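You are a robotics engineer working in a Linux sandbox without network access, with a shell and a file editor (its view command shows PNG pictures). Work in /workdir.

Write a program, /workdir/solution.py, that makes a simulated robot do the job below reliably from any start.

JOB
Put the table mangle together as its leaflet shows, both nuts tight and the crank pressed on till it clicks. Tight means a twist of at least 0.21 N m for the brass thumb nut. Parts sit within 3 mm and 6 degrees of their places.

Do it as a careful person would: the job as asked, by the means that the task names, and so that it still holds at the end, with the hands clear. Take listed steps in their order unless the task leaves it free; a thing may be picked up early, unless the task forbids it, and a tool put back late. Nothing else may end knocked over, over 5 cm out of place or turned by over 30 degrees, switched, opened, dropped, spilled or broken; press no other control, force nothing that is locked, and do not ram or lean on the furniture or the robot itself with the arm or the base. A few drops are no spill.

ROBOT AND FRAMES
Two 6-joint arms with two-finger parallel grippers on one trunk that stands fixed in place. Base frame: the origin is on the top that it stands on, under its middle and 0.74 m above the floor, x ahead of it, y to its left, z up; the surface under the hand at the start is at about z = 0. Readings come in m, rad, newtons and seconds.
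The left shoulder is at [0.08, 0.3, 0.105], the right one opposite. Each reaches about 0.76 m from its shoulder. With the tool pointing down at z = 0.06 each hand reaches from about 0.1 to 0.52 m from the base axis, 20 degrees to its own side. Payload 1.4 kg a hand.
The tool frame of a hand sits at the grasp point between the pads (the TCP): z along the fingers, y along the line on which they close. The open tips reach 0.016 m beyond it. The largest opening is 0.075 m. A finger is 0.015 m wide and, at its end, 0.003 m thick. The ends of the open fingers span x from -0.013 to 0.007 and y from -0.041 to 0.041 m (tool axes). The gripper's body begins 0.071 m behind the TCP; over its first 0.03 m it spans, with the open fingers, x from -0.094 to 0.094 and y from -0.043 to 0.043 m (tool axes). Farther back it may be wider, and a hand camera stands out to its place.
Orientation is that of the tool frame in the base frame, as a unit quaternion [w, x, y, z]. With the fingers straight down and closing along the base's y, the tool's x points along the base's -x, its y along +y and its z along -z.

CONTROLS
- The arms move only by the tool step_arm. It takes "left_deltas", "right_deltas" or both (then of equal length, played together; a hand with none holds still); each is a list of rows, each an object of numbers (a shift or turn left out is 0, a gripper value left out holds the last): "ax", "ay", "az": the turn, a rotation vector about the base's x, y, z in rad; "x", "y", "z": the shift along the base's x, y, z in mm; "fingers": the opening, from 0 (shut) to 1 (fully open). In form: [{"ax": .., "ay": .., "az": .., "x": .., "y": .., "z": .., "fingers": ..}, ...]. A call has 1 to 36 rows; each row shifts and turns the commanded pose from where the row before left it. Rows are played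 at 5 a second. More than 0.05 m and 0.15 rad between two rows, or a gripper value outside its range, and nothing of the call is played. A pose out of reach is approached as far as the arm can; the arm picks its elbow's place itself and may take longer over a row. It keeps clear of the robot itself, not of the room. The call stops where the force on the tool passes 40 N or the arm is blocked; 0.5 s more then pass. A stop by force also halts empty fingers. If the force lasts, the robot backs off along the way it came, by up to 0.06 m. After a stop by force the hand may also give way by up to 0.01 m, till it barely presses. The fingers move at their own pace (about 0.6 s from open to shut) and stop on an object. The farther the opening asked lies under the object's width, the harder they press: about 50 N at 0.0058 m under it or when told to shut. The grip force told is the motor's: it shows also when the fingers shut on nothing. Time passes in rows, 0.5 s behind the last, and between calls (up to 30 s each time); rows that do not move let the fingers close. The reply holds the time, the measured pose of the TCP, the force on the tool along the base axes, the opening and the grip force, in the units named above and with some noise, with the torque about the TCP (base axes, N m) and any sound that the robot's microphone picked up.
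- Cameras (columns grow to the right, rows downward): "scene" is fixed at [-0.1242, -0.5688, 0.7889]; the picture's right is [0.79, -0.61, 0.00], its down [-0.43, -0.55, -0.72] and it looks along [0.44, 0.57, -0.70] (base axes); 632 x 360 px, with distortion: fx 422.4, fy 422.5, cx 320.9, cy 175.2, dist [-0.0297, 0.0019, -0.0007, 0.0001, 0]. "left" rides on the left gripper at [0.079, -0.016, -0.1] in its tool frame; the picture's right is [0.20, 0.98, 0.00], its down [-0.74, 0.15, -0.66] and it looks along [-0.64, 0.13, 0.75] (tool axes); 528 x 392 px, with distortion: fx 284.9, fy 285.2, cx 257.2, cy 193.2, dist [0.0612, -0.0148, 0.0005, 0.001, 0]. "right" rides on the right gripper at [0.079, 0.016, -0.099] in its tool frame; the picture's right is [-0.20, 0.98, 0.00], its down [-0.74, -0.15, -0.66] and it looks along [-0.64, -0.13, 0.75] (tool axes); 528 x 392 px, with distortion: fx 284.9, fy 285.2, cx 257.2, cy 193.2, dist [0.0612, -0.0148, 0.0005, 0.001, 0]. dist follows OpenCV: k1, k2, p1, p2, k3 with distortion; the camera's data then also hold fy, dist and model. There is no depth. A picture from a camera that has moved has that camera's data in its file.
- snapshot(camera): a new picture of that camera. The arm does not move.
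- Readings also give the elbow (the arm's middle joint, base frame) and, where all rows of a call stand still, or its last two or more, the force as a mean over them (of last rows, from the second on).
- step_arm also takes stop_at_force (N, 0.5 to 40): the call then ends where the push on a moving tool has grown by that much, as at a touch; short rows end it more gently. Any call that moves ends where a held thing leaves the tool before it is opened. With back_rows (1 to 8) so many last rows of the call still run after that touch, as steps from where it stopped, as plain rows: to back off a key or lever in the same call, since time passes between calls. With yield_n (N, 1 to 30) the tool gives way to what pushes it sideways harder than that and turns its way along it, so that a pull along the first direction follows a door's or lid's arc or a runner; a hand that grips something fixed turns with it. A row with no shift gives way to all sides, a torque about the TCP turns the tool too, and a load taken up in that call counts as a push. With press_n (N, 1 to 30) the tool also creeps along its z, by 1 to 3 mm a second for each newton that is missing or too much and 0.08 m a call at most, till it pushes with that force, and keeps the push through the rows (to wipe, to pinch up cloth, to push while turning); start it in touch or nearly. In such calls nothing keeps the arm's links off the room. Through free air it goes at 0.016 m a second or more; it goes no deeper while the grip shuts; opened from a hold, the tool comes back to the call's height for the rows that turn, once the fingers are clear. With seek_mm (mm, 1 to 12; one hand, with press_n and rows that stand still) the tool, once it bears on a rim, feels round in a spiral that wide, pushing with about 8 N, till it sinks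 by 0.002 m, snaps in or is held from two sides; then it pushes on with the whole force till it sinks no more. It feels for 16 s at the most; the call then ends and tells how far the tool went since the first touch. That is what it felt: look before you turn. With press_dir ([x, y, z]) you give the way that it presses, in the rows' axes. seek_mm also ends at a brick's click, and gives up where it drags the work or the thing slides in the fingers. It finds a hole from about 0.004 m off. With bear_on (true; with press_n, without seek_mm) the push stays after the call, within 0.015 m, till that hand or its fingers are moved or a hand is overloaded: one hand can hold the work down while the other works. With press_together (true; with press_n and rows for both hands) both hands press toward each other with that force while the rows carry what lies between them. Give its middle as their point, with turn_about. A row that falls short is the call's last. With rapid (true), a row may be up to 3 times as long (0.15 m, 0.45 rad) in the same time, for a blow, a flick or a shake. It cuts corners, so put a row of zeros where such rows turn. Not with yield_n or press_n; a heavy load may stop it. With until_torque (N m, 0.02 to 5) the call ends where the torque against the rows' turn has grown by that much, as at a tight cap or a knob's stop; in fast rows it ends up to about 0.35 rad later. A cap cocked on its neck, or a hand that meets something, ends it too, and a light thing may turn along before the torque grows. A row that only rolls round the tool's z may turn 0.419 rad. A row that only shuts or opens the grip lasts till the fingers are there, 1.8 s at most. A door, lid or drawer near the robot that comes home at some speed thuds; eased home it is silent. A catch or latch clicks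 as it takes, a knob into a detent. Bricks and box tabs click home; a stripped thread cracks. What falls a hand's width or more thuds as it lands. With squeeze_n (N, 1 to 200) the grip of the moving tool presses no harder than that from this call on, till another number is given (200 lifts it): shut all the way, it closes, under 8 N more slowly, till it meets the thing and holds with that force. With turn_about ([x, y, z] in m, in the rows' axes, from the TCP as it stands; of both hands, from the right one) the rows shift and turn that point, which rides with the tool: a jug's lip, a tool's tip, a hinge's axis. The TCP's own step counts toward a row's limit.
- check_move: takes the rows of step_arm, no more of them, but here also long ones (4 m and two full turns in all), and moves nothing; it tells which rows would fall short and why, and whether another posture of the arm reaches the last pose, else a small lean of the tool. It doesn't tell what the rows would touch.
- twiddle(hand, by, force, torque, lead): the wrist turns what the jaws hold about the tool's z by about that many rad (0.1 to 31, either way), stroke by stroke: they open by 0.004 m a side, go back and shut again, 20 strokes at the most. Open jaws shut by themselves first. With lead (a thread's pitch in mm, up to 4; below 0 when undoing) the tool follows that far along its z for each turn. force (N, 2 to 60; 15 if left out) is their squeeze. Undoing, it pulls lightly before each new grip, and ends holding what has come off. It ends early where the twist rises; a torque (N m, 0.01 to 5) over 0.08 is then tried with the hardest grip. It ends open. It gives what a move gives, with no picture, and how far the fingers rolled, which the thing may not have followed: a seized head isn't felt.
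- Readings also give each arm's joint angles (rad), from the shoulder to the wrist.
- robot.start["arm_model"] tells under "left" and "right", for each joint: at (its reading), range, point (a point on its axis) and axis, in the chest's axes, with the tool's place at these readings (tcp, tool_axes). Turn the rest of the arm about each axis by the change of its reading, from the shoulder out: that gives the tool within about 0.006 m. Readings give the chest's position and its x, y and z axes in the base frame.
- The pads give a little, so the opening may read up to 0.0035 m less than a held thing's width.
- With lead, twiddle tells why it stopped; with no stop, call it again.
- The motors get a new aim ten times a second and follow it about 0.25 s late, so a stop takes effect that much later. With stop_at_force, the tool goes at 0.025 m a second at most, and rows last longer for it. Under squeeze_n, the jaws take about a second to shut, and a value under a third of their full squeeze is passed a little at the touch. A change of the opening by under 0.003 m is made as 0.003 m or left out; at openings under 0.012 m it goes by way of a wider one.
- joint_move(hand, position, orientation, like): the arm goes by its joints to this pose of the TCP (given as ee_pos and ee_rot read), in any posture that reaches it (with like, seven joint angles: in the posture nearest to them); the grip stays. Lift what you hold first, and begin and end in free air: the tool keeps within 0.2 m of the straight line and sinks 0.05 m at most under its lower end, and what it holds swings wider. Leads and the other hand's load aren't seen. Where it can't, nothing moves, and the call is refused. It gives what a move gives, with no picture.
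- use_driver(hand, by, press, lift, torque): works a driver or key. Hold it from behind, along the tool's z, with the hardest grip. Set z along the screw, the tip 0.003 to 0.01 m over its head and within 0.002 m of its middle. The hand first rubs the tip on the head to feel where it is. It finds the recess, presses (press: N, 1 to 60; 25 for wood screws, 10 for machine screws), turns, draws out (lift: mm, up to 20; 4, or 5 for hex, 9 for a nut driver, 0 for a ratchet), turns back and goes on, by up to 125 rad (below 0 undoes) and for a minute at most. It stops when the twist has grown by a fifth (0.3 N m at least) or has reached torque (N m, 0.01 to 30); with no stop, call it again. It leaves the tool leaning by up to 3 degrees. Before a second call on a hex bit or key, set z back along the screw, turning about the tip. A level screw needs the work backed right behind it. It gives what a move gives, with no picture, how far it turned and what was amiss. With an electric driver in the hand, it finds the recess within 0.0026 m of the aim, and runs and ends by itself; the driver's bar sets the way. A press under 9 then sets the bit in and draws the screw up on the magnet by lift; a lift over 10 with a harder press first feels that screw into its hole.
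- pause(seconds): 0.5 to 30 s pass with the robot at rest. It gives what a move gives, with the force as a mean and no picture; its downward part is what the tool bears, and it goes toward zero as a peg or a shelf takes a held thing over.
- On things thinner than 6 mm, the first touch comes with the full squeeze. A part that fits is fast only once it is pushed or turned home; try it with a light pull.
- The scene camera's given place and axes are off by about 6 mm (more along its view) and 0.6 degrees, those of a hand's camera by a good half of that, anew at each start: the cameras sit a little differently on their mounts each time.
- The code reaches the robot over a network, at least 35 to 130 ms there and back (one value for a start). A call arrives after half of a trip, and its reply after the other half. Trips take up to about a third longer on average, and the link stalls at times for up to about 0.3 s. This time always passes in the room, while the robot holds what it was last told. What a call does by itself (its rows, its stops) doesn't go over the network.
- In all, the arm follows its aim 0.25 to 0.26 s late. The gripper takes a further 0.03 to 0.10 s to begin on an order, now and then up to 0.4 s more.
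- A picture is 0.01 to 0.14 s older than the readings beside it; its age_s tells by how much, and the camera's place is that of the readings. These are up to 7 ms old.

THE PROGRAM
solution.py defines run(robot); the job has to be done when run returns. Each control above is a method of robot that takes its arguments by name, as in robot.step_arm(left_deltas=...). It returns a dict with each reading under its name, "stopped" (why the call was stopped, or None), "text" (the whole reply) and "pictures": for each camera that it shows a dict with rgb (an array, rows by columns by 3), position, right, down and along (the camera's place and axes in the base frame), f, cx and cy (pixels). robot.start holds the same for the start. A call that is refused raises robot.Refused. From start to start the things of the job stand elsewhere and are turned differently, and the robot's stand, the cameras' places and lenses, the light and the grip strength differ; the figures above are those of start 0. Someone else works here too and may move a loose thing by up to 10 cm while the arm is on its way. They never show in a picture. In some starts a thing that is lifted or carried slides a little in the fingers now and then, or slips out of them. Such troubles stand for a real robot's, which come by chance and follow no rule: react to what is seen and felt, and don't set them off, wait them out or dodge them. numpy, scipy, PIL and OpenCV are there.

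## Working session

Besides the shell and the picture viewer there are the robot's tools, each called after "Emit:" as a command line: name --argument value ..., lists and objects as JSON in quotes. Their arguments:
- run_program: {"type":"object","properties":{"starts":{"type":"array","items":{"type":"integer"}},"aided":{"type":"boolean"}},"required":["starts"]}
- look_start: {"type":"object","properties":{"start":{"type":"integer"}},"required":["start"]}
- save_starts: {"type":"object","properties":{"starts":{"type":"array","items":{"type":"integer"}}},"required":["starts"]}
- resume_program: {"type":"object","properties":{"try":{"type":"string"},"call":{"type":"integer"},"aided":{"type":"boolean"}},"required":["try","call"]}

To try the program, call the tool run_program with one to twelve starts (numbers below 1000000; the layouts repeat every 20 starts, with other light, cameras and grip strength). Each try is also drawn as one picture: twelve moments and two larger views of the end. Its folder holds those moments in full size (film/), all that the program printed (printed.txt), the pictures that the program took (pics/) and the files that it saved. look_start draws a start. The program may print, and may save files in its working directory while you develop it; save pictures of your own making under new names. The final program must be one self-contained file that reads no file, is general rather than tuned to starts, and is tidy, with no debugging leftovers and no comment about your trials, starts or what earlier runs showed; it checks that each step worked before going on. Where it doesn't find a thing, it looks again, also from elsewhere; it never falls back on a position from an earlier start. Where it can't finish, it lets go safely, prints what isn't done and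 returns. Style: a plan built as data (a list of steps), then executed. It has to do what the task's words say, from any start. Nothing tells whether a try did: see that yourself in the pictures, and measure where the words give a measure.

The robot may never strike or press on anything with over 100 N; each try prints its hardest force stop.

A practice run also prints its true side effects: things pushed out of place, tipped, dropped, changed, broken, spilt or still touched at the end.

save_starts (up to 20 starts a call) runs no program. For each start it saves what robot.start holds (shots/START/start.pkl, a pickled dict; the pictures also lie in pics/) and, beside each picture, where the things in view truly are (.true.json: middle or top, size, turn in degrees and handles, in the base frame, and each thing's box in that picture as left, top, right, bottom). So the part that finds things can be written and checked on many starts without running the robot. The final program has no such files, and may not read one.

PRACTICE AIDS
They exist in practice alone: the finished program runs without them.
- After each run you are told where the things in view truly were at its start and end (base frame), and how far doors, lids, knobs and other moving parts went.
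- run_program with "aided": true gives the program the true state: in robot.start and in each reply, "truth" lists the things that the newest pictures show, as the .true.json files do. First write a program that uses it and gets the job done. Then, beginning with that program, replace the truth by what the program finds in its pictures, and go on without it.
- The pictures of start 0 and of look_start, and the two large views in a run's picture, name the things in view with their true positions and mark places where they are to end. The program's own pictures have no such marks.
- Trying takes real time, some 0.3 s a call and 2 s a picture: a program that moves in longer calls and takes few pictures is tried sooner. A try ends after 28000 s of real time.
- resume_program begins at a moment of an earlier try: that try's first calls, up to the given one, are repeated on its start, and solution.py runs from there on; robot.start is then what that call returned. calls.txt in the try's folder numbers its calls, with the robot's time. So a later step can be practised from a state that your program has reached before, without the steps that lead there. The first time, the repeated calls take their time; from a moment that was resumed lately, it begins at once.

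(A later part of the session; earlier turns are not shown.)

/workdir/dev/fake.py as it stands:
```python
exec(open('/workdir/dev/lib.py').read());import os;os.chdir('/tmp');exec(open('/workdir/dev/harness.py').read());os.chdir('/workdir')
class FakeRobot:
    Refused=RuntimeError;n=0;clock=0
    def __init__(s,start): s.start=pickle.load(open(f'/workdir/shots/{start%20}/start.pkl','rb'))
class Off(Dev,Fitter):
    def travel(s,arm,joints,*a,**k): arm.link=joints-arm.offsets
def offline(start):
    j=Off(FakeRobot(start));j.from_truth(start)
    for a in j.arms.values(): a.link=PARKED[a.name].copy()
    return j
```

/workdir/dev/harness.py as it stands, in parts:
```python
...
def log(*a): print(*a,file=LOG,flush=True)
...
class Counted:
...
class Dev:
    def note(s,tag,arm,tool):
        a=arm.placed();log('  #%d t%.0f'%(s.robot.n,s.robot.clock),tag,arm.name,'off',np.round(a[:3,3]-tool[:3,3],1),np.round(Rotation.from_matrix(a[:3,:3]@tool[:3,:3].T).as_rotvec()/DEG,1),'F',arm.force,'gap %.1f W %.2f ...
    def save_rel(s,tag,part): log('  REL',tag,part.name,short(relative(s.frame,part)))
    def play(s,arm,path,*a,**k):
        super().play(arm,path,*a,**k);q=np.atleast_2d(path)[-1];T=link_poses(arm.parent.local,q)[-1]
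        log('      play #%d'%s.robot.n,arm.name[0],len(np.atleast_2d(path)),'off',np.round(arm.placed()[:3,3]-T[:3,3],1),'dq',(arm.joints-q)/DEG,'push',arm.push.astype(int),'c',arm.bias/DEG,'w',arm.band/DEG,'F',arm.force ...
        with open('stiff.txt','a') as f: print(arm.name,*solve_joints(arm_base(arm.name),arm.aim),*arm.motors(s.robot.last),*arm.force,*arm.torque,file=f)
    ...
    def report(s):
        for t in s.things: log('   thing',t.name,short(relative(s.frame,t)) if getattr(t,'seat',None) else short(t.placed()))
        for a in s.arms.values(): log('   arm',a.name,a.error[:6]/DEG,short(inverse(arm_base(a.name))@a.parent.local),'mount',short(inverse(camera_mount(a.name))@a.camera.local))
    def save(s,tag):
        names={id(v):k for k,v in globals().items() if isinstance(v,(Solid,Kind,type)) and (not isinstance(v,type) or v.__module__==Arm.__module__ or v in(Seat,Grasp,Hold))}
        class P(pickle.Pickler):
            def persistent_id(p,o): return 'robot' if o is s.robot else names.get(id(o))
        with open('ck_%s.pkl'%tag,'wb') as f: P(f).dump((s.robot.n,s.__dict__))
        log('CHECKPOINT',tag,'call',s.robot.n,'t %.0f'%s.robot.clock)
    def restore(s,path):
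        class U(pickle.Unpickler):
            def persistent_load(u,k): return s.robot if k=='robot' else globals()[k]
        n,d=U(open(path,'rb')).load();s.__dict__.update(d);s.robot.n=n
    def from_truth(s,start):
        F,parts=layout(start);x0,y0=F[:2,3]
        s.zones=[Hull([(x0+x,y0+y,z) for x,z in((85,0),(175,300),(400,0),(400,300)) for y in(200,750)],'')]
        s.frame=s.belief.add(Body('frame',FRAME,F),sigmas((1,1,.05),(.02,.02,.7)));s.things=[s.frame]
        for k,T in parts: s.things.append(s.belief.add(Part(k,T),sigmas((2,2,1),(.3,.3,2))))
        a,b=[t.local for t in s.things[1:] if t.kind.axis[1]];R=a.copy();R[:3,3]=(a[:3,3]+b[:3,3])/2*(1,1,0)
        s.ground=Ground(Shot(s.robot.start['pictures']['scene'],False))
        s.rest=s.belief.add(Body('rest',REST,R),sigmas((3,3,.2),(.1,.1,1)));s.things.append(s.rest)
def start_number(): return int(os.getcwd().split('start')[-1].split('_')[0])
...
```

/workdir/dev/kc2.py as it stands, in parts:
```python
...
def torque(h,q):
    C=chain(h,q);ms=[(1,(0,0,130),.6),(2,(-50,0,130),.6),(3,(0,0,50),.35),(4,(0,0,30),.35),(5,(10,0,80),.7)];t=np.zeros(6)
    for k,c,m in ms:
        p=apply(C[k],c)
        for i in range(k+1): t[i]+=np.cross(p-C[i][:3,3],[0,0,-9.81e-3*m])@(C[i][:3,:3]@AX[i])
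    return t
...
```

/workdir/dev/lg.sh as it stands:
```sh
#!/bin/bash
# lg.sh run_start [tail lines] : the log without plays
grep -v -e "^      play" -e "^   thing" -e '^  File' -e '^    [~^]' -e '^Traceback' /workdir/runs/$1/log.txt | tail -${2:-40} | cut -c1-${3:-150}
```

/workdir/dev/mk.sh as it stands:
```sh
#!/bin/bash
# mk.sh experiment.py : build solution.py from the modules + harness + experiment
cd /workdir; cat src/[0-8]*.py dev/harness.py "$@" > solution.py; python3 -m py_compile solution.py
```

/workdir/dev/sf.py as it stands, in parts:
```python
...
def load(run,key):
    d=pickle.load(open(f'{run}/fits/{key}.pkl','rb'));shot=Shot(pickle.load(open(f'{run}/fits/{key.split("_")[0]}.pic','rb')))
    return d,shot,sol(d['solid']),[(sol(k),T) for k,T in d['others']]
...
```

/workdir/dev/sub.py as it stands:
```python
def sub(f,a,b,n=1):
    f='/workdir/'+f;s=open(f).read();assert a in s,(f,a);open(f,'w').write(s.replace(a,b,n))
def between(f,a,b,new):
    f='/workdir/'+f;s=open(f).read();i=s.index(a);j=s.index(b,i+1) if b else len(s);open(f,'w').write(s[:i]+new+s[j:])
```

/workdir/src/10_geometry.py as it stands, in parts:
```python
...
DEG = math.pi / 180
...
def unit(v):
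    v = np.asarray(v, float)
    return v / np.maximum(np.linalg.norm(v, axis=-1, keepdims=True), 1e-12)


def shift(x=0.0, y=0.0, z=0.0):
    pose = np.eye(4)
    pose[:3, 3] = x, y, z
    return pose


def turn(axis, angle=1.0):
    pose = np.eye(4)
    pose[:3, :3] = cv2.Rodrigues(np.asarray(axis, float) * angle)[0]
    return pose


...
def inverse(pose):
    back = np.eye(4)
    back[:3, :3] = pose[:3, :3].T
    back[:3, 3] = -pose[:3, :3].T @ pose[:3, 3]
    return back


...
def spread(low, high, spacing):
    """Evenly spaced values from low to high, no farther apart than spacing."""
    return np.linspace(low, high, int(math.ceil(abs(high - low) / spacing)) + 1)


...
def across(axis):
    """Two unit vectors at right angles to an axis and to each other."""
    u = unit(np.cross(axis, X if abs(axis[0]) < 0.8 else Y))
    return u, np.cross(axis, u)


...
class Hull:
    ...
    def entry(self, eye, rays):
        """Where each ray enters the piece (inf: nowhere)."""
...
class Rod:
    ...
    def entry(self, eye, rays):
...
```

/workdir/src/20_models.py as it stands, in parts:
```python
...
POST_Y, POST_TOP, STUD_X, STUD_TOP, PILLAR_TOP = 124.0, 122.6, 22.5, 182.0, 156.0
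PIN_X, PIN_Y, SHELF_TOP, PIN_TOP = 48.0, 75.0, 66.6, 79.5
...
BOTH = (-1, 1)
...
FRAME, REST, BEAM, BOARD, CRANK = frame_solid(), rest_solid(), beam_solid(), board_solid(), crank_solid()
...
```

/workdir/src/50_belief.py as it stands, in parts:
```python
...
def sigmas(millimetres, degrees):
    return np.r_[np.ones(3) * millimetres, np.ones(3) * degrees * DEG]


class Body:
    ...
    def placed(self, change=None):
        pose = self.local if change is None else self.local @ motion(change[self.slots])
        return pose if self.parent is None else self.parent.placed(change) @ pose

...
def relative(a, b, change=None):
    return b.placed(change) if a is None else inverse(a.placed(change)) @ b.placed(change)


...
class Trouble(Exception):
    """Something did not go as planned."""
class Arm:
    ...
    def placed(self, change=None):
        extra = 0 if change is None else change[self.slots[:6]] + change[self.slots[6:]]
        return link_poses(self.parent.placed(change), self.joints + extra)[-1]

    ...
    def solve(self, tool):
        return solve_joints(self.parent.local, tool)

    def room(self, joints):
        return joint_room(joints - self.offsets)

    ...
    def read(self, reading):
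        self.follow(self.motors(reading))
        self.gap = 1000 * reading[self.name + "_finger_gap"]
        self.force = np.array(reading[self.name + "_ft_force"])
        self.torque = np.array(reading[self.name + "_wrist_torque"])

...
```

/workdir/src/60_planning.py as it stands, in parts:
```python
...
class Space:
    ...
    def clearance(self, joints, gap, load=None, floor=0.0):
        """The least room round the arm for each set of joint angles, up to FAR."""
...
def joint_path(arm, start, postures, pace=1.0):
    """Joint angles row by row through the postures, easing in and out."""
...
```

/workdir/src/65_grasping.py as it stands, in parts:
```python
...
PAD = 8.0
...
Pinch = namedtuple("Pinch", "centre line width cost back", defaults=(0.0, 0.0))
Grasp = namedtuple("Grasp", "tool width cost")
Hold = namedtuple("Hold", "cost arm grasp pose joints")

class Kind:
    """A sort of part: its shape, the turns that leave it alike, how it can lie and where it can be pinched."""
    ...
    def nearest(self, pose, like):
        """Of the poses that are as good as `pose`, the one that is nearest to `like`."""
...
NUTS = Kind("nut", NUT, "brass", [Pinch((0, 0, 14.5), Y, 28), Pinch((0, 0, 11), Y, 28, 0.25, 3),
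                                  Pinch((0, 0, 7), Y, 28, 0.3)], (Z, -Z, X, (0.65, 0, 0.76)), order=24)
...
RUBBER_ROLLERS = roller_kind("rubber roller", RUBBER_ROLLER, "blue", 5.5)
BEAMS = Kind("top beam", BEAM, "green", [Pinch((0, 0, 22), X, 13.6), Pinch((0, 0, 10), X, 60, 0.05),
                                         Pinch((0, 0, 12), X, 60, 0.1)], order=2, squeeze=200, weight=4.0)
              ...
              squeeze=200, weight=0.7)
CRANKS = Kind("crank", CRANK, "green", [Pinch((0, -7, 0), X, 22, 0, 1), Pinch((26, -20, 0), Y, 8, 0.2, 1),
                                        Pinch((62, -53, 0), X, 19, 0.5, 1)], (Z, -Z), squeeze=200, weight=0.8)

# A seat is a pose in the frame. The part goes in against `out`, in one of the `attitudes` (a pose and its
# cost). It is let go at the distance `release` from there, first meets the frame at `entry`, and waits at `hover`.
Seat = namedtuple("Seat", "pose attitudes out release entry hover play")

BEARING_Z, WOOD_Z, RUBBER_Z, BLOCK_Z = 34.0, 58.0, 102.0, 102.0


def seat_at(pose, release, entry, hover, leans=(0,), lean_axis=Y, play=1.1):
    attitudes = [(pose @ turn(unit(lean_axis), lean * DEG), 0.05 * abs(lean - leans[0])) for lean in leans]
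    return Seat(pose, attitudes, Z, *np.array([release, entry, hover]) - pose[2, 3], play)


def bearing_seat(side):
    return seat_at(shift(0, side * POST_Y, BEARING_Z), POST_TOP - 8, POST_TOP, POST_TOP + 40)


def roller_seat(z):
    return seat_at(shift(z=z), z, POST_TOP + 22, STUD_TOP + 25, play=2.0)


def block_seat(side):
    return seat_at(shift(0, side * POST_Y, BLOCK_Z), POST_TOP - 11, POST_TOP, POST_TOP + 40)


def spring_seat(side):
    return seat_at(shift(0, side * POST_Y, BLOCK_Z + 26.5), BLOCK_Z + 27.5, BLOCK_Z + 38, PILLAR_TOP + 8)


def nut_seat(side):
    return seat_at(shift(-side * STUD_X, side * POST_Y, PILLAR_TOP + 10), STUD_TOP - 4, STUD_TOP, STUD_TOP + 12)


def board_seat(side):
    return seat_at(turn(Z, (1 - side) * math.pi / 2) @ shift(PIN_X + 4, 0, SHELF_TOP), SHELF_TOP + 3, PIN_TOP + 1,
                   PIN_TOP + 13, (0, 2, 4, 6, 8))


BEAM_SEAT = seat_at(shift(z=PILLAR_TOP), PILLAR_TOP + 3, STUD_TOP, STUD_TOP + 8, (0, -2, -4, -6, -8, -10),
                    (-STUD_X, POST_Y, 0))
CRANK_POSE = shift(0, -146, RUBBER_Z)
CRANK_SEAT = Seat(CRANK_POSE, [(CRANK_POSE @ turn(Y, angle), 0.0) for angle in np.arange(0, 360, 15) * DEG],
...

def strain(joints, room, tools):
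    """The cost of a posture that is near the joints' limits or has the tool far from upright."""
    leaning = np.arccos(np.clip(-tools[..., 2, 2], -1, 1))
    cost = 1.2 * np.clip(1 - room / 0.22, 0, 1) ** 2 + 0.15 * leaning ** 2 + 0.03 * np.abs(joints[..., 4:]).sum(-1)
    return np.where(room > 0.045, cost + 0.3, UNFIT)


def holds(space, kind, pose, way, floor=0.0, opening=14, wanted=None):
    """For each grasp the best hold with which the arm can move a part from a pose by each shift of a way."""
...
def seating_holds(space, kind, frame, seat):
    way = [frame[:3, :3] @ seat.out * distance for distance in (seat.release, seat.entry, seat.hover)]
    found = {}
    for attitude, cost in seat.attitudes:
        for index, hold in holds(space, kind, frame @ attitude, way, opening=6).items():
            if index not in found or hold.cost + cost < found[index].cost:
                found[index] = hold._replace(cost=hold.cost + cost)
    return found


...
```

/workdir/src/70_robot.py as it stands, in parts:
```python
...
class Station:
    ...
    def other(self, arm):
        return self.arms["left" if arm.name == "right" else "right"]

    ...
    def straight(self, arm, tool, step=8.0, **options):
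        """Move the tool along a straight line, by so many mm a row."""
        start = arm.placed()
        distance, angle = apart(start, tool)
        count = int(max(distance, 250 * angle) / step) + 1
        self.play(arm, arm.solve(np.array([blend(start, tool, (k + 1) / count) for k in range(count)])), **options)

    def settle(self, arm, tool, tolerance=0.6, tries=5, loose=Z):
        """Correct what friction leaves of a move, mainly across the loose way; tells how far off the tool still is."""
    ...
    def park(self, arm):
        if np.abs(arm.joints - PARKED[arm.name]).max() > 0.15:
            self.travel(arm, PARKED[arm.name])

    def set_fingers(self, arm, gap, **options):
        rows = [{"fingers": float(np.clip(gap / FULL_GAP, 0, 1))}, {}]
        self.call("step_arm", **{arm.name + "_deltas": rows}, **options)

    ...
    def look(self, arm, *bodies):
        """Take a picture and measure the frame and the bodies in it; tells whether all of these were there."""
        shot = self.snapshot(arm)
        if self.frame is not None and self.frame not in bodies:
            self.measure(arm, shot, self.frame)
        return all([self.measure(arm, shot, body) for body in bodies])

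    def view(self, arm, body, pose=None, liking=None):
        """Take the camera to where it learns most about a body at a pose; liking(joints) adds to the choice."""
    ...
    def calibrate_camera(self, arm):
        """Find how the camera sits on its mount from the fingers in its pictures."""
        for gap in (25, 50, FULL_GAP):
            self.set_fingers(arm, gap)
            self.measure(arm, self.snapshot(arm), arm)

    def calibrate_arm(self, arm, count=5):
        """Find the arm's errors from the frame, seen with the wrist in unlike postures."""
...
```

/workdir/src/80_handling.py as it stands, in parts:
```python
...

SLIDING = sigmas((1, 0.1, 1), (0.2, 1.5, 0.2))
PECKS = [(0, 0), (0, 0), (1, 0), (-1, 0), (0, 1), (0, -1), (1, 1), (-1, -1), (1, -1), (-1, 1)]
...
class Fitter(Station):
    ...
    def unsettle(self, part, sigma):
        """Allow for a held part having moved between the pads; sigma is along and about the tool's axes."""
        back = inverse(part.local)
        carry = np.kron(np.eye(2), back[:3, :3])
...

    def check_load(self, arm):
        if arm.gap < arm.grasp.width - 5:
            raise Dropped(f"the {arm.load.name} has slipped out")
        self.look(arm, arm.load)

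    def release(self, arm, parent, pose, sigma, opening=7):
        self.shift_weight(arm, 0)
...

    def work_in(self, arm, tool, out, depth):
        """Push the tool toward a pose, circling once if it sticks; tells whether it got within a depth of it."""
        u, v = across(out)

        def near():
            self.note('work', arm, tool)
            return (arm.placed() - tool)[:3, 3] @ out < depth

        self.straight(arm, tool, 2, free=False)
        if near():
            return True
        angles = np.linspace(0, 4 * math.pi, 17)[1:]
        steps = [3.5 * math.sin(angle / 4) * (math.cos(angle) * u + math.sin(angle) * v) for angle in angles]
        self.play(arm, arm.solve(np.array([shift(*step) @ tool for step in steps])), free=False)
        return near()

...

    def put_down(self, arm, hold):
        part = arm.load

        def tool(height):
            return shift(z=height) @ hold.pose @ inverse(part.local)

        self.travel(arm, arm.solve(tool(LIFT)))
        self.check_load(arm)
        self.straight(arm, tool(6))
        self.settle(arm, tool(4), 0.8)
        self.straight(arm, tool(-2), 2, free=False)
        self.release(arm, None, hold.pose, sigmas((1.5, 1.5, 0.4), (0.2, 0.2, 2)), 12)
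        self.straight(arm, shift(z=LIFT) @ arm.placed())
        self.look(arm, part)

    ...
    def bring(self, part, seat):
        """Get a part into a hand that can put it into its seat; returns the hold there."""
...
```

```bash
cd /workdir; export OMP_NUM_THREADS=1
python3 - <<'E'
exec(open('/workdir/dev/sub.py').read())
g='src/65_grasping.py'
sub(g,'Hold = namedtuple("Hold", "cost arm grasp pose joints")','Hold = namedtuple("Hold", "cost arm grasp pose joints attitude", defaults=(0,))')
sub(g,'''    for attitude, cost in seat.attitudes:
        for index, hold in holds(space, kind, frame @ attitude, way, opening=6).items():''','''    for attitude, (pose, cost) in enumerate(seat.attitudes):
        for index, hold in holds(space, kind, frame @ pose, way, opening=6).items():''')
sub(g,'hold._replace(cost=hold.cost + cost)','hold._replace(cost=hold.cost + cost, attitude=attitude)')
between(g,'BEAMS = Kind','CRANKS = Kind','''BEAMS = Kind("top beam", BEAM, "green", [Pinch((0, y, z), X, width, cost + abs(y) / 150) for y in (-20, 0, 20)
                                         for z, width, cost in ((21, 13.6, 0), (10.5, 60, 0.05))],
             order=2, squeeze=200, weight=4.0)
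BOARDS = Kind("feed board", BOARD, "wood", [Pinch((19.25, y, z), X, 11.5, abs(y) / 300 + (z - 20) / 30)
                                            for y in (-50, -25, 0, 25, 50) for z in (20, 24)], squeeze=200, weight=0.7)
''')
between(g,'# A seat is a pose','def strain','''# A seat is a pose in the frame. The part goes in against `out`, in one of the `attitudes` (a pose and its
# cost). Along that way it waits at `hover`, meets the frame at `entry`, is safely in from `enough` on and is
# let go at `release`.
Seat = namedtuple("Seat", "pose attitudes out hover entry enough release play")

BEARING_Z, WOOD_Z, RUBBER_Z, BLOCK_Z = 34.0, 58.0, 102.0, 102.0


def seat_at(pose, heights, leans=(0,), lean_axis=Y, play=1.1):
    attitudes = [(pose @ turn(unit(lean_axis), lean * DEG), 0.05 * abs(lean)) for lean in leans]
    return Seat(pose, attitudes, Z, *np.array(heights) - pose[2, 3], play)


def bearing_seat(side):
    return seat_at(shift(0, side * POST_Y, BEARING_Z), POST_TOP + np.array([40, 0, -4, -8]))


def roller_seat(z):
    return seat_at(shift(z=z), (STUD_TOP + 25, POST_TOP + 22, z + 4, z), play=2.0)


def block_seat(side):
    return seat_at(shift(0, side * POST_Y, BLOCK_Z), POST_TOP + np.array([40, 0, -5, -11]))


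def spring_seat(side):
    return seat_at(shift(0, side * POST_Y, BLOCK_Z + 26.5), BLOCK_Z + np.array([62, 38, 33, 27.5]))


def nut_seat(side):
    return seat_at(shift(-side * STUD_X, side * POST_Y, PILLAR_TOP + 10), STUD_TOP + np.array([12, 0, -2, -5]))


def board_seat(side):
    pose = turn(Z, (1 - side) * math.pi / 2) @ shift(PIN_X + 4, 0, SHELF_TOP)
    return seat_at(pose, PIN_TOP + np.array([13, 1, -4, -9]), (0, 2, 4, 6, 8))


BEAM_SEAT = seat_at(shift(z=PILLAR_TOP), STUD_TOP + np.array([8, 0, -3, -24]), range(0, -13, -2), (-STUD_X, POST_Y, 0))
CRANK_POSE = shift(0, -146, RUBBER_Z)
CRANK_SEAT = Seat(CRANK_POSE, [(CRANK_POSE @ turn(Y, angle), 0.0) for angle in np.arange(0, 360, 15) * DEG],
                  -Y, 30, 16, 12, 4, 0.8)


''')
h='src/80_handling.py'
between(h,'    def work_in','    def put_down','''    def seating(self, hold, seat, distance):
        """The tool's pose that has the held part at a distance from its seat, leaning no more than it must."""
        arm, frame = hold.arm, self.frame.placed()
        chosen, most = seat.attitudes[hold.attitude]
        grip = inverse(frame @ chosen) @ hold.pose
        grip = arm.load.kind.nearest(np.eye(4), grip) @ inverse(arm.load.local)
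        ahead = frame @ shift(*distance * seat.out)
        for pose, cost in seat.attitudes:
            if cost < most and distance < seat.entry:
                joints = arm.solve(ahead @ pose @ grip)
                if arm.room(joints) > 0.025 and self.space(arm).clearance(joints, arm.gap) > 1.5:
                    return ahead @ pose @ grip
        return ahead @ chosen @ grip

    def work_in(self, arm, tool, out):
        """Push the tool toward a pose, circling once if it sticks; tells how far it is still short of it."""
        u, v = across(out)
        self.straight(arm, tool, 2, free=False)
        self.note('work', arm, tool)
        if (arm.placed() - tool)[:3, 3] @ out > 3:
            angles = np.linspace(0, 4 * math.pi, 17)[1:]
            steps = [3.5 * math.sin(angle / 4) * (math.cos(angle) * u + math.sin(angle) * v) for angle in angles]
            self.play(arm, arm.solve(np.array([shift(*step) @ tool for step in steps])), free=False)
            self.note('work', arm, tool)
        return (arm.placed() - tool)[:3, 3] @ out

    def enter(self, hold, seat):
        """Bring the held part into its seat; returns the arms that have it in sight."""
        arm, part, out = hold.arm, hold.arm.load, self.frame.placed()[:3, :3] @ seat.out
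        self.travel(arm, arm.solve(self.seating(hold, seat, seat.hover)))
        self.check_load(arm)
        high = min(seat.entry + 12, seat.hover)
        self.straight(arm, self.seating(hold, seat, high))
        self.look(arm, part)
        watchers = [arm, self.other(arm)] if self.view(self.other(arm), part) else [arm]
        for aside in PECKS:
            for distance in (high, seat.entry + 5):
                self.straight(arm, self.seating(hold, seat, distance))
                for watcher in watchers:
                    self.look(watcher, part)
            offset = shift(*seat.play * np.dot(aside, across(out)))
            above = offset @ self.seating(hold, seat, seat.entry + 3)
            self.straight(arm, above)
            self.settle(arm, above, 0.7, 3, out)
            self.note('above', arm, above)
            for distance in spread(seat.entry - 6, min(seat.release, seat.entry - 6), 12):
                short = self.work_in(arm, offset @ self.seating(hold, seat, distance), out)
                if short > 3:
                    break
            if distance + short < seat.enough + 1:
                return watchers
            self.unsettle(part, SLIDING)
        raise Trouble(f"the {part.name} does not go in")

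    def insert(self, hold, seat):
        arm, part = hold.arm, hold.arm.load
        watchers = self.enter(hold, seat)
        for watcher in watchers:
            self.look(watcher, part)
        self.save_rel('in', part)
        away = self.seating(hold, seat, max(seat.hover, seat.release + 30))
        away = away if arm.room(arm.solve(away)) > 0.02 else self.seating(hold, seat, seat.hover)
        self.release(arm, self.frame, part.kind.nearest(seat.pose, relative(self.frame, part)), sigmas((0.7, 0.7, 4), 2))
        self.straight(arm, away)
        part.seat = seat
        for watcher in watchers:
            self.look(watcher, part)

''')
sub(h,'''        self.look(arm, arm.load)

    def release''','''        self.unsettle(arm.load, SLIDING)
        self.look(arm, arm.load)

    def release''')
sub(h,'SLIDING = sigmas((1, 0.1, 1), (0.2, 1.5, 0.2))','SLIDING = sigmas((1.5, 0.1, 1.5), (0.2, 2.5, 0.2))')
E
cat > src/85_fastening.py <<'E'


# ----------------------------------------------------------------------------
# Screwing nuts down and pressing the crank on
# ----------------------------------------------------------------------------

NUT_PINCH = 14.0
BEARING_STEP = 5 * DEG
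Stroke = namedtuple("Stroke", "worth arm tool start sweep")


class Assembler(Fitter):
    def best_stroke(self, nut, seat):
        """The longest clockwise sweep round a stud that a hand can make at all the nut's heights."""
        bearings = np.arange(0, -2 * math.pi, -BEARING_STEP)
        turns = np.array([turn(Z, bearing) for bearing in bearings])
        axes = [self.frame.placed() @ seat.pose @ shift(z=height) for height in (0, seat.entry)]
        strokes = []
        for arm in self.arms.values():
            space = self.space(arm, (nut,), parked=True)
            for tilt in np.arange(-70, 71, 10) * DEG:
                tool = shift(z=NUT_PINCH) @ turn(Y, math.pi + tilt) @ shift(z=-PAD)
                joints = np.array([arm.solve(axis @ turns @ tool) for axis in axes])
                good = (arm.room(joints).min(0) > 0.08) & (np.abs(joints[..., 4]).max(0) < 1.15)
                if good.any():
                    good[good] = space.clearance(joints[:, good].reshape(-1, 6), 40).reshape(2, -1).min(0) > 2.5
                for first in np.flatnonzero(good & ~np.roll(good, 1)):
                    sweep = (np.roll(good, -first).argmin() - 1) * BEARING_STEP
                    spare = max(0.0, sweep - 2.6) / 2
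                    strokes.append(Stroke(min(sweep, 2.6) - 0.3 * abs(tilt), arm, tool, bearings[first] - spare, sweep - 2 * spare))
        if not strokes:
            raise Trouble("the nut is out of reach")
        return max(strokes, key=lambda stroke: stroke.worth)
E
cat > dev/x3.py <<'E'
class J(Dev,Assembler): pass
def begin(j):
    j.from_truth(start_number())
    for a in j.arms.values(): j.play(a,joint_path(a,a.joints,[a.joints+[0,-.25,0,-.3,0,0]]));j.park(a);j.calibrate_camera(a)
    for a in j.arms.values(): j.calibrate_arm(a);j.park(a)
    j.report();j.save('cal')
def loose(j,kind): return [t for t in j.things if getattr(t,'kind',None) is kind and t.seat is None][0]
def put(j,name,kind,seat):
    log('STEP',name);part=loose(j,kind);j.insert(j.bring(part,seat),seat);j.save_rel(name,part);j.save(name);return part
def run(robot):
    j=J(Counted(robot))
    try: main(j)
    except Exception: log(traceback.format_exc());print('FAILED')
    j.report()
E
cat > dev/x4.py <<'E'
def main(j):
    begin(j);put(j,'beam',BEAMS,BEAM_SEAT)
    seat=nut_seat(-1);nut=loose(j,NUTS);hold=j.bring(nut,seat);j.save('nutheld');arm=hold.arm
    j.travel(arm,arm.solve(j.seating(hold,seat,seat.hover)));j.check_load(arm);j.view(j.other(arm),nut)
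    for d in (12,5):
        j.straight(arm,j.seating(hold,seat,seat.entry+d));j.look(arm,nut);j.look(j.other(arm),nut)
    j.settle(arm,j.seating(hold,seat,seat.entry+3),.5)
    for d in (0,-2,-4,-6,-9):
        T=j.seating(hold,seat,seat.entry+d);j.straight(arm,T,2,free=False);j.note('down %d'%d,arm,T);j.look(j.other(arm),nut);j.save_rel('d',nut)
    j.save('nuton')
    s=j.best_stroke(nut,seat);log('stroke',s.arm.name,s.start/DEG,s.sweep/DEG,short(s.tool))
E
python3 dev/feas.py '[3,6,12,15,26,35,46,55,66,75,86,95]' beam,fB; cat > /tmp/t.py <<'E'
exec(open('/workdir/dev/fake.py').read())
class Off(Off,Assembler): pass
for s in range(20):
    j=offline(s);F=j.frame.placed();row=[]
    for t in j.things:
        if t.name=='top beam': t.local=F@BEAM_SEAT.pose
    nut=[t for t in j.things if t.name=='nut'][0]
    for side in BOTH:
        k=j.best_stroke(nut,nut_seat(side));row.append('%s sweep %3.0f tilt %3.0f'%(k.arm.name[0],k.sweep/DEG,np.degrees(np.arcsin(k.tool[0,2]))))
    print(s,*row)
E
sed -i 's/class Off(Dev,Fitter)/class Off(Dev,Assembler)/' dev/fake.py; sed -i '/^class Off/d' /tmp/t.py; python3 /tmp/t.py | paste - -;  dev/mk.sh dev/x3.py dev/x4.py
```

```text
 3 beam  0.5s 1.8 L [] w60 pick 0/0.22 seat 12/0.10 att -12
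 3 fB    0.6s 1.3 L [] w12 pick 0/0.42 seat 0/0.06 att 0
 6 beam  0.5s 1.8 L [] w60 pick 35/0.95 seat 35/0.18 att -12
 6 fB    NO
12 beam  0.4s 1.5 L [] w60 pick 40/0.49 seat 39/0.16 att -4
12 fB    5.5s 2.6 LR [(311, 244, 4)] w12 pick 5/0.50 seat 55/0.20 att 4
15 beam  0.5s 1.8 L [] w60 pick 35/0.92 seat 35/0.17 att -12
15 fB    6.9s 2.7 LR [(246, 90, 6)] w12 pick 0/0.40 seat 55/0.14 att 4
26 beam  0.6s 1.7 L [] w60 pick 30/0.91 seat 30/0.17 att -12
26 fB    NO
35 beam  0.4s 1.8 L [] w60 pick 40/0.82 seat 39/0.18 att -12
35 fB    7.7s 2.7 LR [(246, 90, 6)] w12 pick 0/0.38 seat 55/0.13 att 4
46 beam  0.6s 1.7 L [] w60 pick 30/0.91 seat 30/0.17 att -12
46 fB    7.3s 3.7 LR [(247, 119, 6)] w12 pick 0/0.42 seat 55/0.05 att 8
55 beam  0.4s 1.9 L [] w60 pick 40/0.85 seat 39/0.17 att -12
55 fB    7.1s 2.7 LR [(246, 90, 6)] w12 pick 0/0.37 seat 55/0.14 att 4
66 beam  0.5s 1.8 L [] w60 pick 40/0.86 seat 39/0.18 att -12
66 fB    7.2s 3.3 LR [(247, 119, 6)] w12 pick 0/0.36 seat 55/0.05 att 4
75 beam  0.4s 1.6 L [] w60 pick 10/0.20 seat 14/0.14 att -12
75 fB    7.0s 2.7 LR [(246, 90, 6)] w12 pick 0/0.47 seat 55/0.15 att 4
86 beam  0.4s 2.2 L [] w60 pick 40/0.88 seat 39/0.09 att -12
86 fB    NO
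95 beam  0.4s 1.7 L [] w60 pick 30/0.94 seat 30/0.19 att -12
95 fB    7.1s 2.7 LR [(246, 90, 6)] w12 pick 0/0.45 seat 55/0.15 att 4
0 r sweep 130 tilt  60 l sweep 135 tilt  50	1 r sweep 130 tilt  50 l sweep 135 tilt  60
2 r sweep 130 tilt  50 l sweep 130 tilt  50	3 l sweep 125 tilt  40 l sweep 130 tilt  40
4 r sweep 130 tilt  40 l sweep 130 tilt  40	5 r sweep 125 tilt  60 l sweep 135 tilt  50
6 r sweep 125 tilt  60 l sweep 135 tilt  50	7 r sweep 115 tilt  70 l sweep 130 tilt  40
8 r sweep 130 tilt  60 l sweep 125 tilt  30	9 r sweep 130 tilt  60 l sweep 135 tilt  60
10 r sweep 130 tilt  60 l sweep 130 tilt  40	11 r sweep 125 tilt  60 l sweep 130 tilt  40
12 r sweep 135 tilt  60 l sweep 130 tilt  50	13 r sweep 130 tilt  50 l sweep 135 tilt  60
14 r sweep 125 tilt  60 l sweep 130 tilt  40	15 r sweep 125 tilt  60 l sweep 135 tilt  60
16 r sweep 130 tilt  60 l sweep 135 tilt  50	17 r sweep 130 tilt  50 l sweep 135 tilt  60
18 r sweep 135 tilt  60 l sweep 130 tilt  40	19 r sweep 135 tilt  60 l sweep 130 tilt  50
```

```bash
cd /workdir; python3 - <<'E'
exec(open('/workdir/dev/sub.py').read())
sub('src/80_handling.py','if cost < most and distance < seat.entry:','if cost < most:')
E
dev/mk.sh dev/x3.py dev/x4.py
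```

```text
(no output)
```

Emit:
run_program --starts '[6,0]'

```text
start 6: the program ran to its end; ended at 193 s after 115 calls; force stops 0; side effects: mangle nut0 is still touched; picture: runs/015_start6/film.png
truly, at the start (base frame, m): mangle frame middle [0.454, 0.116, 0.091], turned -96.0 degrees; bronze bearing middle [0.154, -0.276, 0.012], turned 77.0 degrees; pressure block middle [0.306, -0.204, 0.023], turned -90.0 degrees; coil spring middle [0.36, -0.204, 0.017], turned -90.0 degrees; bronze bearing middle [0.251, -0.297, 0.016], turned -119.0 degrees; pressure block middle [0.306, -0.276, 0.023], turned -90.0 degrees; coil spring middle [0.36, -0.276, 0.017], turned -90.0 degrees; wooden roller middle [0.212, 0.117, 0.032], turned 0.0 degrees; rubber roller middle [0.288, 0.106, 0.032], turned 0.0 degrees; feed board middle [0.357, 0.434, 0.015], turned -1.0 degrees; feed board middle [0.356, 0.354, 0.015], turned -1.0 degrees; top beam middle [0.358, 0.526, 0.02], turned -1.0 degrees; brass thumb nut middle [0.412, -0.204, 0.012], turned -90.0 degrees; brass thumb nut middle [0.412, -0.276, 0.012], turned -90.0 degrees; mangle crank middle [0.48, -0.24, 0.015], turned -1.0 degrees; small parts tray middle [0.37, -0.24, 0.006], turned -90.0 degrees
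truly, at the end (base frame, m): mangle frame middle [0.454, 0.116, 0.091], turned -96.0 degrees; bronze bearing middle [0.154, -0.276, 0.012], turned 77.0 degrees; pressure block middle [0.306, -0.204, 0.023], turned -90.0 degrees; coil spring middle [0.36, -0.204, 0.017], turned -90.0 degrees; bronze bearing middle [0.251, -0.297, 0.016], turned -119.0 degrees; pressure block middle [0.306, -0.276, 0.023], turned -90.0 degrees; coil spring middle [0.36, -0.276, 0.017], turned -90.0 degrees; wooden roller middle [0.212, 0.117, 0.032], turned 0.0 degrees; rubber roller middle [0.288, 0.106, 0.032], turned 0.0 degrees; feed board middle [0.357, 0.434, 0.015], turned -1.0 degrees; feed board middle [0.356, 0.354, 0.015], turned -1.0 degrees; top beam middle [0.454, 0.116, 0.171], turned -96.0 degrees; brass thumb nut middle [0.464, -0.009, 0.19], turned -66.0 degrees; brass thumb nut middle [0.412, -0.276, 0.012], turned -90.0 degrees; mangle crank middle [0.48, -0.24, 0.015], turned -1.0 degrees; roller rest middle [0.251, 0.117, 0.018], turned -90.0 degrees

start 0: the program ran to its end; ended at 190 s after 117 calls; force stops 0; side effects: mangle nut0 is still touched; picture: runs/015_start0/film.png
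truly, at the start (base frame, m): mangle frame middle [0.441, 0.012, 0.091], turned -87.0 degrees; bronze bearing middle [0.236, -0.321, 0.016], turned -101.0 degrees; pressure block middle [0.295, -0.297, 0.023], turned -82.0 degrees; coil spring middle [0.349, -0.29, 0.017], turned -82.0 degrees; bronze bearing middle [0.223, -0.271, 0.016], turned 109.0 degrees; pressure block middle [0.305, -0.368, 0.023], turned -82.0 degrees; coil spring middle [0.358, -0.361, 0.017], turned -82.0 degrees; wooden roller middle [0.212, -0.027, 0.032], turned 7.0 degrees; rubber roller middle [0.289, -0.029, 0.032], turned 7.0 degrees; feed board middle [0.326, 0.315, 0.015], turned -2.0 degrees; feed board middle [0.323, 0.235, 0.015], turned -2.0 degrees; top beam middle [0.33, 0.407, 0.02], turned -2.0 degrees; brass thumb nut middle [0.4, -0.283, 0.012], turned -82.0 degrees; brass thumb nut middle [0.41, -0.354, 0.012], turned -82.0 degrees; mangle crank middle [0.473, -0.309, 0.015], turned 7.0 degrees; small parts tray middle [0.364, -0.324, 0.006], turned -82.0 degrees
truly, at the end (base frame, m): mangle frame middle [0.441, 0.012, 0.091], turned -87.0 degrees; bronze bearing middle [0.236, -0.321, 0.016], turned -101.0 degrees; pressure block middle [0.295, -0.297, 0.023], turned -82.0 degrees; coil spring middle [0.349, -0.29, 0.017], turned -82.0 degrees; bronze bearing middle [0.223, -0.271, 0.016], turned 109.0 degrees; pressure block middle [0.305, -0.368, 0.023], turned -82.0 degrees; coil spring middle [0.358, -0.361, 0.017], turned -82.0 degrees; wooden roller middle [0.212, -0.027, 0.032], turned 7.0 degrees; rubber roller middle [0.289, -0.029, 0.032], turned 7.0 degrees; feed board middle [0.326, 0.315, 0.015], turned -2.0 degrees; feed board middle [0.323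, 0.235, 0.015], turned -2.0 degrees; top beam middle [0.44, 0.013, 0.171], turned -87.0 degrees; brass thumb nut middle [0.471, -0.111, 0.179], turned -72.0 degrees; brass thumb nut middle [0.41, -0.354, 0.012], turned -82.0 degrees; mangle crank middle [0.473, -0.309, 0.015], turned 7.0 degrees; roller rest middle [0.251, -0.023, 0.018], turned -83.0 degrees
```

```bash
cd /workdir; for s in 6 0; do echo == $s; dev/lg.sh 015_start$s 200 | sed -n '/STEP beam/,$p' | grep -v -e ' frame sup' -e '^   arm' | cut -c1-130; done
```

```text
== 6
STEP beam
  PLAN 1.8 L [] w60 pick 40/0.88 seat 39/0.18
    #43 l top beam sup 0.67 n 405 fit [-2.   4.   1.4] [ 0.4 -0.2  0.4] d 217
    #45 l top beam sup 0.57 n 300 fit [ 1.7 -2.   0.6] [-0.1 -1.  -0.2] d 152
    #47 l top beam sup 0.47 n 272 fit [ 0.4 -2.1 -0.6] [-0.  -0.9 -0.1] d 146
    #49 l top beam sup 0.46 n 159 fit [ 1.3 -2.6  0.2] [-0.   0.5  0.1] d 141
    #54 l top beam sup 0.52 n 139 fit [-0.4  3.3 -1. ] [-0.1 -1.   0.2] d 138
    #57 l top beam sup 0.58 n 148 fit [-0.3  1.7 -4.1] [ 0.1 -0.9  0. ] d 141
    #59 l top beam sup 0.59 n 148 fit [-0.2  1.  -0.3] [-0.1 -0.6  0. ] d 142
    #62 l top beam sup 0.59 n 148 fit [-0.2  0.7 -0.2] [-0.  -0.5  0.1] d 143
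    #63 r top beam sup 0.84 n 376 fit [-0.4 -4.  -2.2] [ 0.1  0.3 -0. ] d 338
    #65 l top beam sup 0.58 n 148 fit [-0.2  1.1 -0.3] [-0.  -0.4  0. ] d 142
    #66 r top beam sup 0.84 n 375 fit [-0.4 -3.2 -2.6] [ 0.2  0.  -0. ] d 341
  #70 t135 above left off [-1.6 -0.6  0.4] [ 0.1  0.2 -0.2] F [-3.4  1.1 -7.4] gap 59.5 W 4.98
  #71 t137 work left off [ 0.2 -0.6  0.5] [-0.   0.3 -0.1] F [ 2.7 -0.7 -3.2] gap 59.5 W 4.98
  #72 t139 work left off [-0.2 -0.  -1. ] [ 0.1 -0.   0.1] F [ 8.  -1.  -1.3] gap 59.5 W 4.98
  #73 t140 work left off [-0.1  0.1  3. ] [ 0.1 -0.6  0.2] F [ 0.2  0.7 -4.4] gap 59.5 W 4.98
  #74 t144 work left off [-0.1 -2.3  0.4] [-0.2 -0.1 -0.2] F [-1.3  0.4 -5.2] gap 59.5 W 4.98
    #75 l top beam sup 0.60 n 148 fit [-0.1  1.2 -0.2] [ 0.  -0.3 -0. ] d 142
    #76 r top beam sup 0.72 n 379 fit [-1.1 -2.8 -1.5] [ 0.2 -0.   0. ] d 358
  REL in top beam [  0.4  -2.3 158.9] [ -3.2  -0.4 179.8]
    #80 l top beam sup 0.68 n 285 fit [0.  0.9 0.4] [ 0.   0.2 -0. ] d 155
    #81 r top beam sup 0.76 n 462 fit [-0.1  0.6 -0.2] [ 0.3 -0.5 -0.2] d 361
  REL beam top beam [  0.   -0.5 156.2] [  0.    0.3 179.9]
CHECKPOINT beam call 81 t 149
  PLAN 0.7 R [] w28 pick 38/0.73 seat 38/0.43
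    #84 r nut sup 0.81 n 122 fit [-1.7 -0.4  0.5] [-1.   1.8 -0. ] d 155
    #86 r nut sup 0.80 n 111 fit [-1.6 -0.2  0.7] [ 0.1  1.7 -0. ] d 144
    #88 r nut sup 0.76 n 105 fit [-2.7 -0.2  1.4] [-0.8  1.1 -0. ] d 136
    #94 r nut sup 0.82 n 107 fit [3.4 0.  1.4] [ 0.6 -1.1  0. ] d 135
CHECKPOINT nutheld call 94 t 171
    #96 r nut sup 0.58 n 107 fit [ 1.2 -0.   0.5] [0.6 0.2 0. ] d 133
    #99 r nut sup 0.56 n 107 fit [ 0.9 -0.   0.3] [ 0.6  0.  -0. ] d 133
    #100 l nut sup 0.66 n 74 fit [-1.7  3.3 -1.4] [0.6 0.8 0. ] d 271
    #102 r nut sup 0.57 n 108 fit [ 1.9 -0.1  0.6] [ 0.2 -0.3  0. ] d 134
    #103 l nut sup 0.62 n 76 fit [-0.8  2.7 -1. ] [0.6 0.2 0. ] d 272
  #106 t187 down 0 right off [-0.  -0.   1.2] [ 0.1 -0.2 -0. ] F [3.1 1.5 2.1] gap 26.6 W 0.27
    #107 l nut sup 0.57 n 75 fit [-1.1  0.9 -0.8] [ 1.1 -0.7  0. ] d 272
  REL d nut [  22.8 -123.4  182.9] [   0.3    0.1 -135.1]
  #108 t188 down -2 right off [ 0.1 -0.3  2.5] [ 0.2 -0.2 -0.1] F [2.3 1.8 4.2] gap 26.6 W 0.27
    #109 l nut sup 0.58 n 77 fit [-0.6  1.2 -0.9] [ 1.  -0.5  0. ] d 273
  REL d nut [  22.7 -123.9  182.3] [   0.3    0.2 -135.1]
  #110 t189 down -4 right off [0.  0.3 3.6] [ 0.2 -0.3 -0.1] F [-3.9 -2.5 -3.5] gap 26.6 W 0.27
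    #111 l nut sup 0.57 n 72 fit [-0.6  3.2 -0.6] [ 0.3  0.  -0. ] d 273
  REL d nut [  22.7 -123.6  181.7] [   0.5    0.1 -135.2]
  #112 t191 down -6 right off [-0.2  0.2  5.7] [ 0.6 -0.5  0.1] F [-4.2 -3.4 -1.7] gap 26.6 W 0.27
    #113 l nut sup 0.59 n 72 fit [-0.6  2.8 -0.5] [ 0.2  0.1 -0. ] d 272
  REL d nut [  22.5 -123.5  181.9] [   0.9    0.6 -134.9]
  #114 t192 down -9 right off [ 0.1 -0.2  8.4] [ 0.7 -1.1 -0.1] F [-1.3 -1.4  2. ] gap 26.6 W 0.27
    #115 l nut sup 0.55 n 71 fit [-0.5  2.5 -0.4] [ 0.2  0.1 -0. ] d 273
  REL d nut [  23.  -123.9  181.6] [   1.6    0.5 -135.1]
CHECKPOINT nuton call 115 t 192
stroke right -255.0 124.99999999999999 [-6.9  0.  18. ] [  0. 120.   0.]
== 0
STEP beam
  PLAN 1.2 L [] w60 pick 40/0.47 seat 40/0.22
    #43 l top beam sup 0.67 n 345 fit [-1.5  1.8  1.9] [ 0.5 -0.1 -0.5] d 216
    #45 l top beam sup 0.54 n 278 fit [ 3.9 -1.1  1.8] [-0.5 -1.  -0.1] d 156
    #47 l top beam sup 0.50 n 287 fit [ 0.2 -0.1 -0.4] [-0.  -0.8 -0.1] d 148
    #49 l top beam sup 0.34 n 175 fit [0.1 0.  0.4] [-0.1  0.1 -0.1] d 141
    #55 l top beam sup 0.48 n 148 fit [-0.4  4.6 -0.6] [-0.1 -1.  -0.1] d 138
    #57 l top beam sup 0.63 n 155 fit [-0.3  1.6 -3.6] [-0.3 -0.9  0. ] d 141
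    #59 l top beam sup 0.64 n 156 fit [-0.2  1.  -0.3] [ 0.  -0.7  0. ] d 142
    #62 l top beam sup 0.64 n 155 fit [-0.2  0.8 -0.2] [ 0.  -0.5  0. ] d 143
    #63 r top beam sup 0.68 n 248 fit [-0.5 -4.1 -2.2] [-0.3  0.5  0. ] d 264
    #65 l top beam sup 0.65 n 155 fit [-0.1  0.3 -0.1] [-0.  -0.5  0. ] d 143
    #66 r top beam sup 0.68 n 240 fit [-0.1 -4.2 -1.6] [-0.1  0.5 -0. ] d 265
  #70 t132 above left off [ 0.1 -0.6 -0. ] [-0.1  0.  -0. ] F [-0.8  0.8 -7. ] gap 59.5 W 5.08
  #71 t134 work left off [ 0.1 -0.1  6.8] [-0.5 -0.9  0.1] F [ 2.9 -2.2 -0.4] gap 59.5 W 5.08
  #72 t138 work left off [-0.6 -2.7 -1.5] [-0.1 -0.2 -0.2] F [-2.8  1.3 -8.2] gap 59.5 W 5.08
  #73 t139 work left off [ 1.4 -1.4 -1.9] [-0.2 -0.4 -0.1] F [-3.5  1.3 -7.3] gap 59.5 W 5.08
  #74 t141 work left off [ 1.3 -1.6  0.1] [-0.5 -0.5 -0.2] F [ 8.2 -3.5  0.2] gap 59.5 W 5.08
    #75 l top beam sup 0.54 n 152 fit [-0.1  0.1  0.3] [-0.3 -0.4 -0. ] d 143
    #76 r top beam sup 0.63 n 286 fit [ 0.1 -3.1 -1.4] [-0.4  0.3 -0.1] d 272
  REL in top beam [ -0.3  -1.7 158.1] [ -0.6   0.2 179.8]
    #80 l top beam sup 0.69 n 271 fit [ 0.6 -0.4 -0.8] [ 0.1 -0.3 -0.2] d 157
    #81 r top beam sup 0.74 n 320 fit [-0.   0.3  0.7] [-0.1 -0.3  0. ] d 274
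  REL beam top beam [ -0.4   0.2 155.4] [  0.6   0.  179.8]
CHECKPOINT beam call 81 t 145
  PLAN 0.7 R [] w28 pick 30/0.80 seat 30/0.33
    #84 r nut sup 0.76 n 117 fit [ 0.7 -0.2  1. ] [0.6 2.6 0.1] d 159
    #86 r nut sup 0.74 n 121 fit [-0.5 -0.1  0. ] [ 0.3  1.7 -0. ] d 148
    #88 r nut sup 0.69 n 117 fit [-0.7  0.1  1.1] [-0.4  1.6 -0. ] d 138
    #96 r nut sup 0.78 n 99 fit [-3.5  0.2  1.7] [ 0.7  2.1 -0. ] d 137
CHECKPOINT nutheld call 96 t 168
    #98 r nut sup 0.78 n 99 fit [-2.   0.3  0.9] [ 0.4  0.4 -0. ] d 135
    #101 r nut sup 0.81 n 99 fit [-1.4  0.2  0.6] [ 0.6 -0.1 -0. ] d 134
    #102 l nut sup 0.49 n 65 fit [ 1.9  1.4 -0. ] [ 0.8 -1.1  0. ] d 273
    #104 r nut sup 0.79 n 99 fit [-1.6  0.4  0.7] [ 0.9 -0.  -0. ] d 135
    #105 l nut sup 0.51 n 68 fit [0.6 1.4 0.2] [ 0.8 -0.7  0. ] d 274
  #108 t184 down 0 right off [-0.4 -0.3  1. ] [-0.1 -0.1  0.1] F [1.5 1.3 2.2] gap 27.2 W 0.24
    #109 l nut sup 0.46 n 72 fit [1.3 3.2 0.8] [ 0.4 -1.5  0. ] d 275
  REL d nut [  22.2 -124.3  183. ] [-0.1 -0.3 15.2]
  #110 t185 down -2 right off [-0.5 -0.2  2.5] [ 0.1 -0.2 -0.1] F [1.2 0.2 3.4] gap 27.2 W 0.24
    #111 l nut sup 0.48 n 71 fit [1.1 2.8 0.8] [ 0.8 -1.9  0. ] d 275
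  REL d nut [  22.2 -124.1  182.5] [ 0.2 -0.5 15. ]
  #112 t187 down -4 right off [-0.7  0.5  4.4] [ 0.4 -0.5  0.1] F [-2.1 -0.4  1. ] gap 27.2 W 0.24
    #113 l nut sup 0.46 n 73 fit [1.3 3.3 1.1] [ 0.4 -2.2  0. ] d 274
  REL d nut [  22.1 -123.3  182.5] [ 0.4 -0.8 15.2]
  #114 t188 down -6 right off [-0.2 -0.2  1.2] [ 0.2 -0.2 -0.1] F [-4.4 -0.8  0.7] gap 27.2 W 0.24
    #115 l nut sup 0.49 n 65 fit [-0.1 -0.2  0. ] [ 0.5 -0.9  0. ] d 276
  REL d nut [  22.3 -124.2  177.2] [ 0.2 -0.3 15. ]
  #116 t190 down -9 right off [-1.  -0.2 -0.4] [ 0.1  0.2 -0.1] F [1.1 0.5 1.7] gap 27.2 W 0.24
    #117 l nut sup 0.41 n 81 fit [2.4 5.6 1.6] [ 0.1 -0.8  0. ] d 277
  REL d nut [  21.6 -124.1  172.5] [ 0.1 -0.  15. ]
CHECKPOINT nuton call 117 t 190
stroke right -270.0 135.0 [-6.9  0.  18. ] [  0. 120.   0.]
```

```bash
cd /workdir
cat > dev/x5.py <<'E'
def main(j):
    j.restore('/workdir/runs/015_start0/ck_nuton.pkl');arm=j.arms['right'];nut=arm.load;seat=nut_seat(-1);other=j.other(arm)
    T0=arm.placed()
    for d in (3,6,9):
        T=shift(z=-d)@T0;j.straight(arm,T,2,free=False);j.note('down %d'%d,arm,T);j.save_rel('d',nut)
    j.straight(arm,arm.placed(),free=False)
    j.release(arm,j.frame,relative(j.frame,nut),sigmas((.3,.3,1.5),.3));j.straight(arm,shift(z=30)@arm.placed());j.look(arm,nut);j.look(other,nut);j.save_rel('rel',nut)
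    s=j.best_stroke(nut,seat)
    def tool(b,dz): return j.frame.placed()@shift(*seat.pose[:2,3],relative(j.frame,nut)[2,3]+dz)@turn(Z,b)@s.tool
    def twist():
        lever=(arm.placed()[:3,3]-(j.frame.placed()@seat.pose)[:3,3])/1000
        return arm.torque[2]+np.cross(lever,arm.force)[2]
    j.travel(arm,arm.solve(tool(s.start,30)),40);j.straight(arm,tool(s.start,0),4);j.save('stroke')
    for k in range(9):
        j.look(arm,nut);j.save_rel('k%d'%k,nut);j.settle(arm,tool(s.start,0),.8,3)
        j.set_fingers(arm,0,squeeze_n=12);g=arm.gap
        bs=spread(s.start,s.start-s.sweep,.12)[1:];tw=[]
        for part in np.array_split(bs,2):
            j.play(arm,arm.solve(np.array([tool(b,-2) for b in part])),free=False);tw.append(twist())
        j.note('turned gap %.1f twist %s'%(g,np.round(tw,2)),arm,tool(bs[-1],-2))
        j.set_fingers(arm,40);log('   open twist %.2f'%twist())
        j.play(arm,arm.solve(np.array([tool(b,0) for b in spread(s.start-s.sweep,s.start,.12)[1:]])))
    j.save('turned')
E
dev/mk.sh dev/x3.py dev/x5.py; tail -3 runs/015_start0/calls.txt | cut -c1-200
```

```text
115 188.2 s snapshot
116 189.5 s step_arm
117 189.5 s snapshot
```

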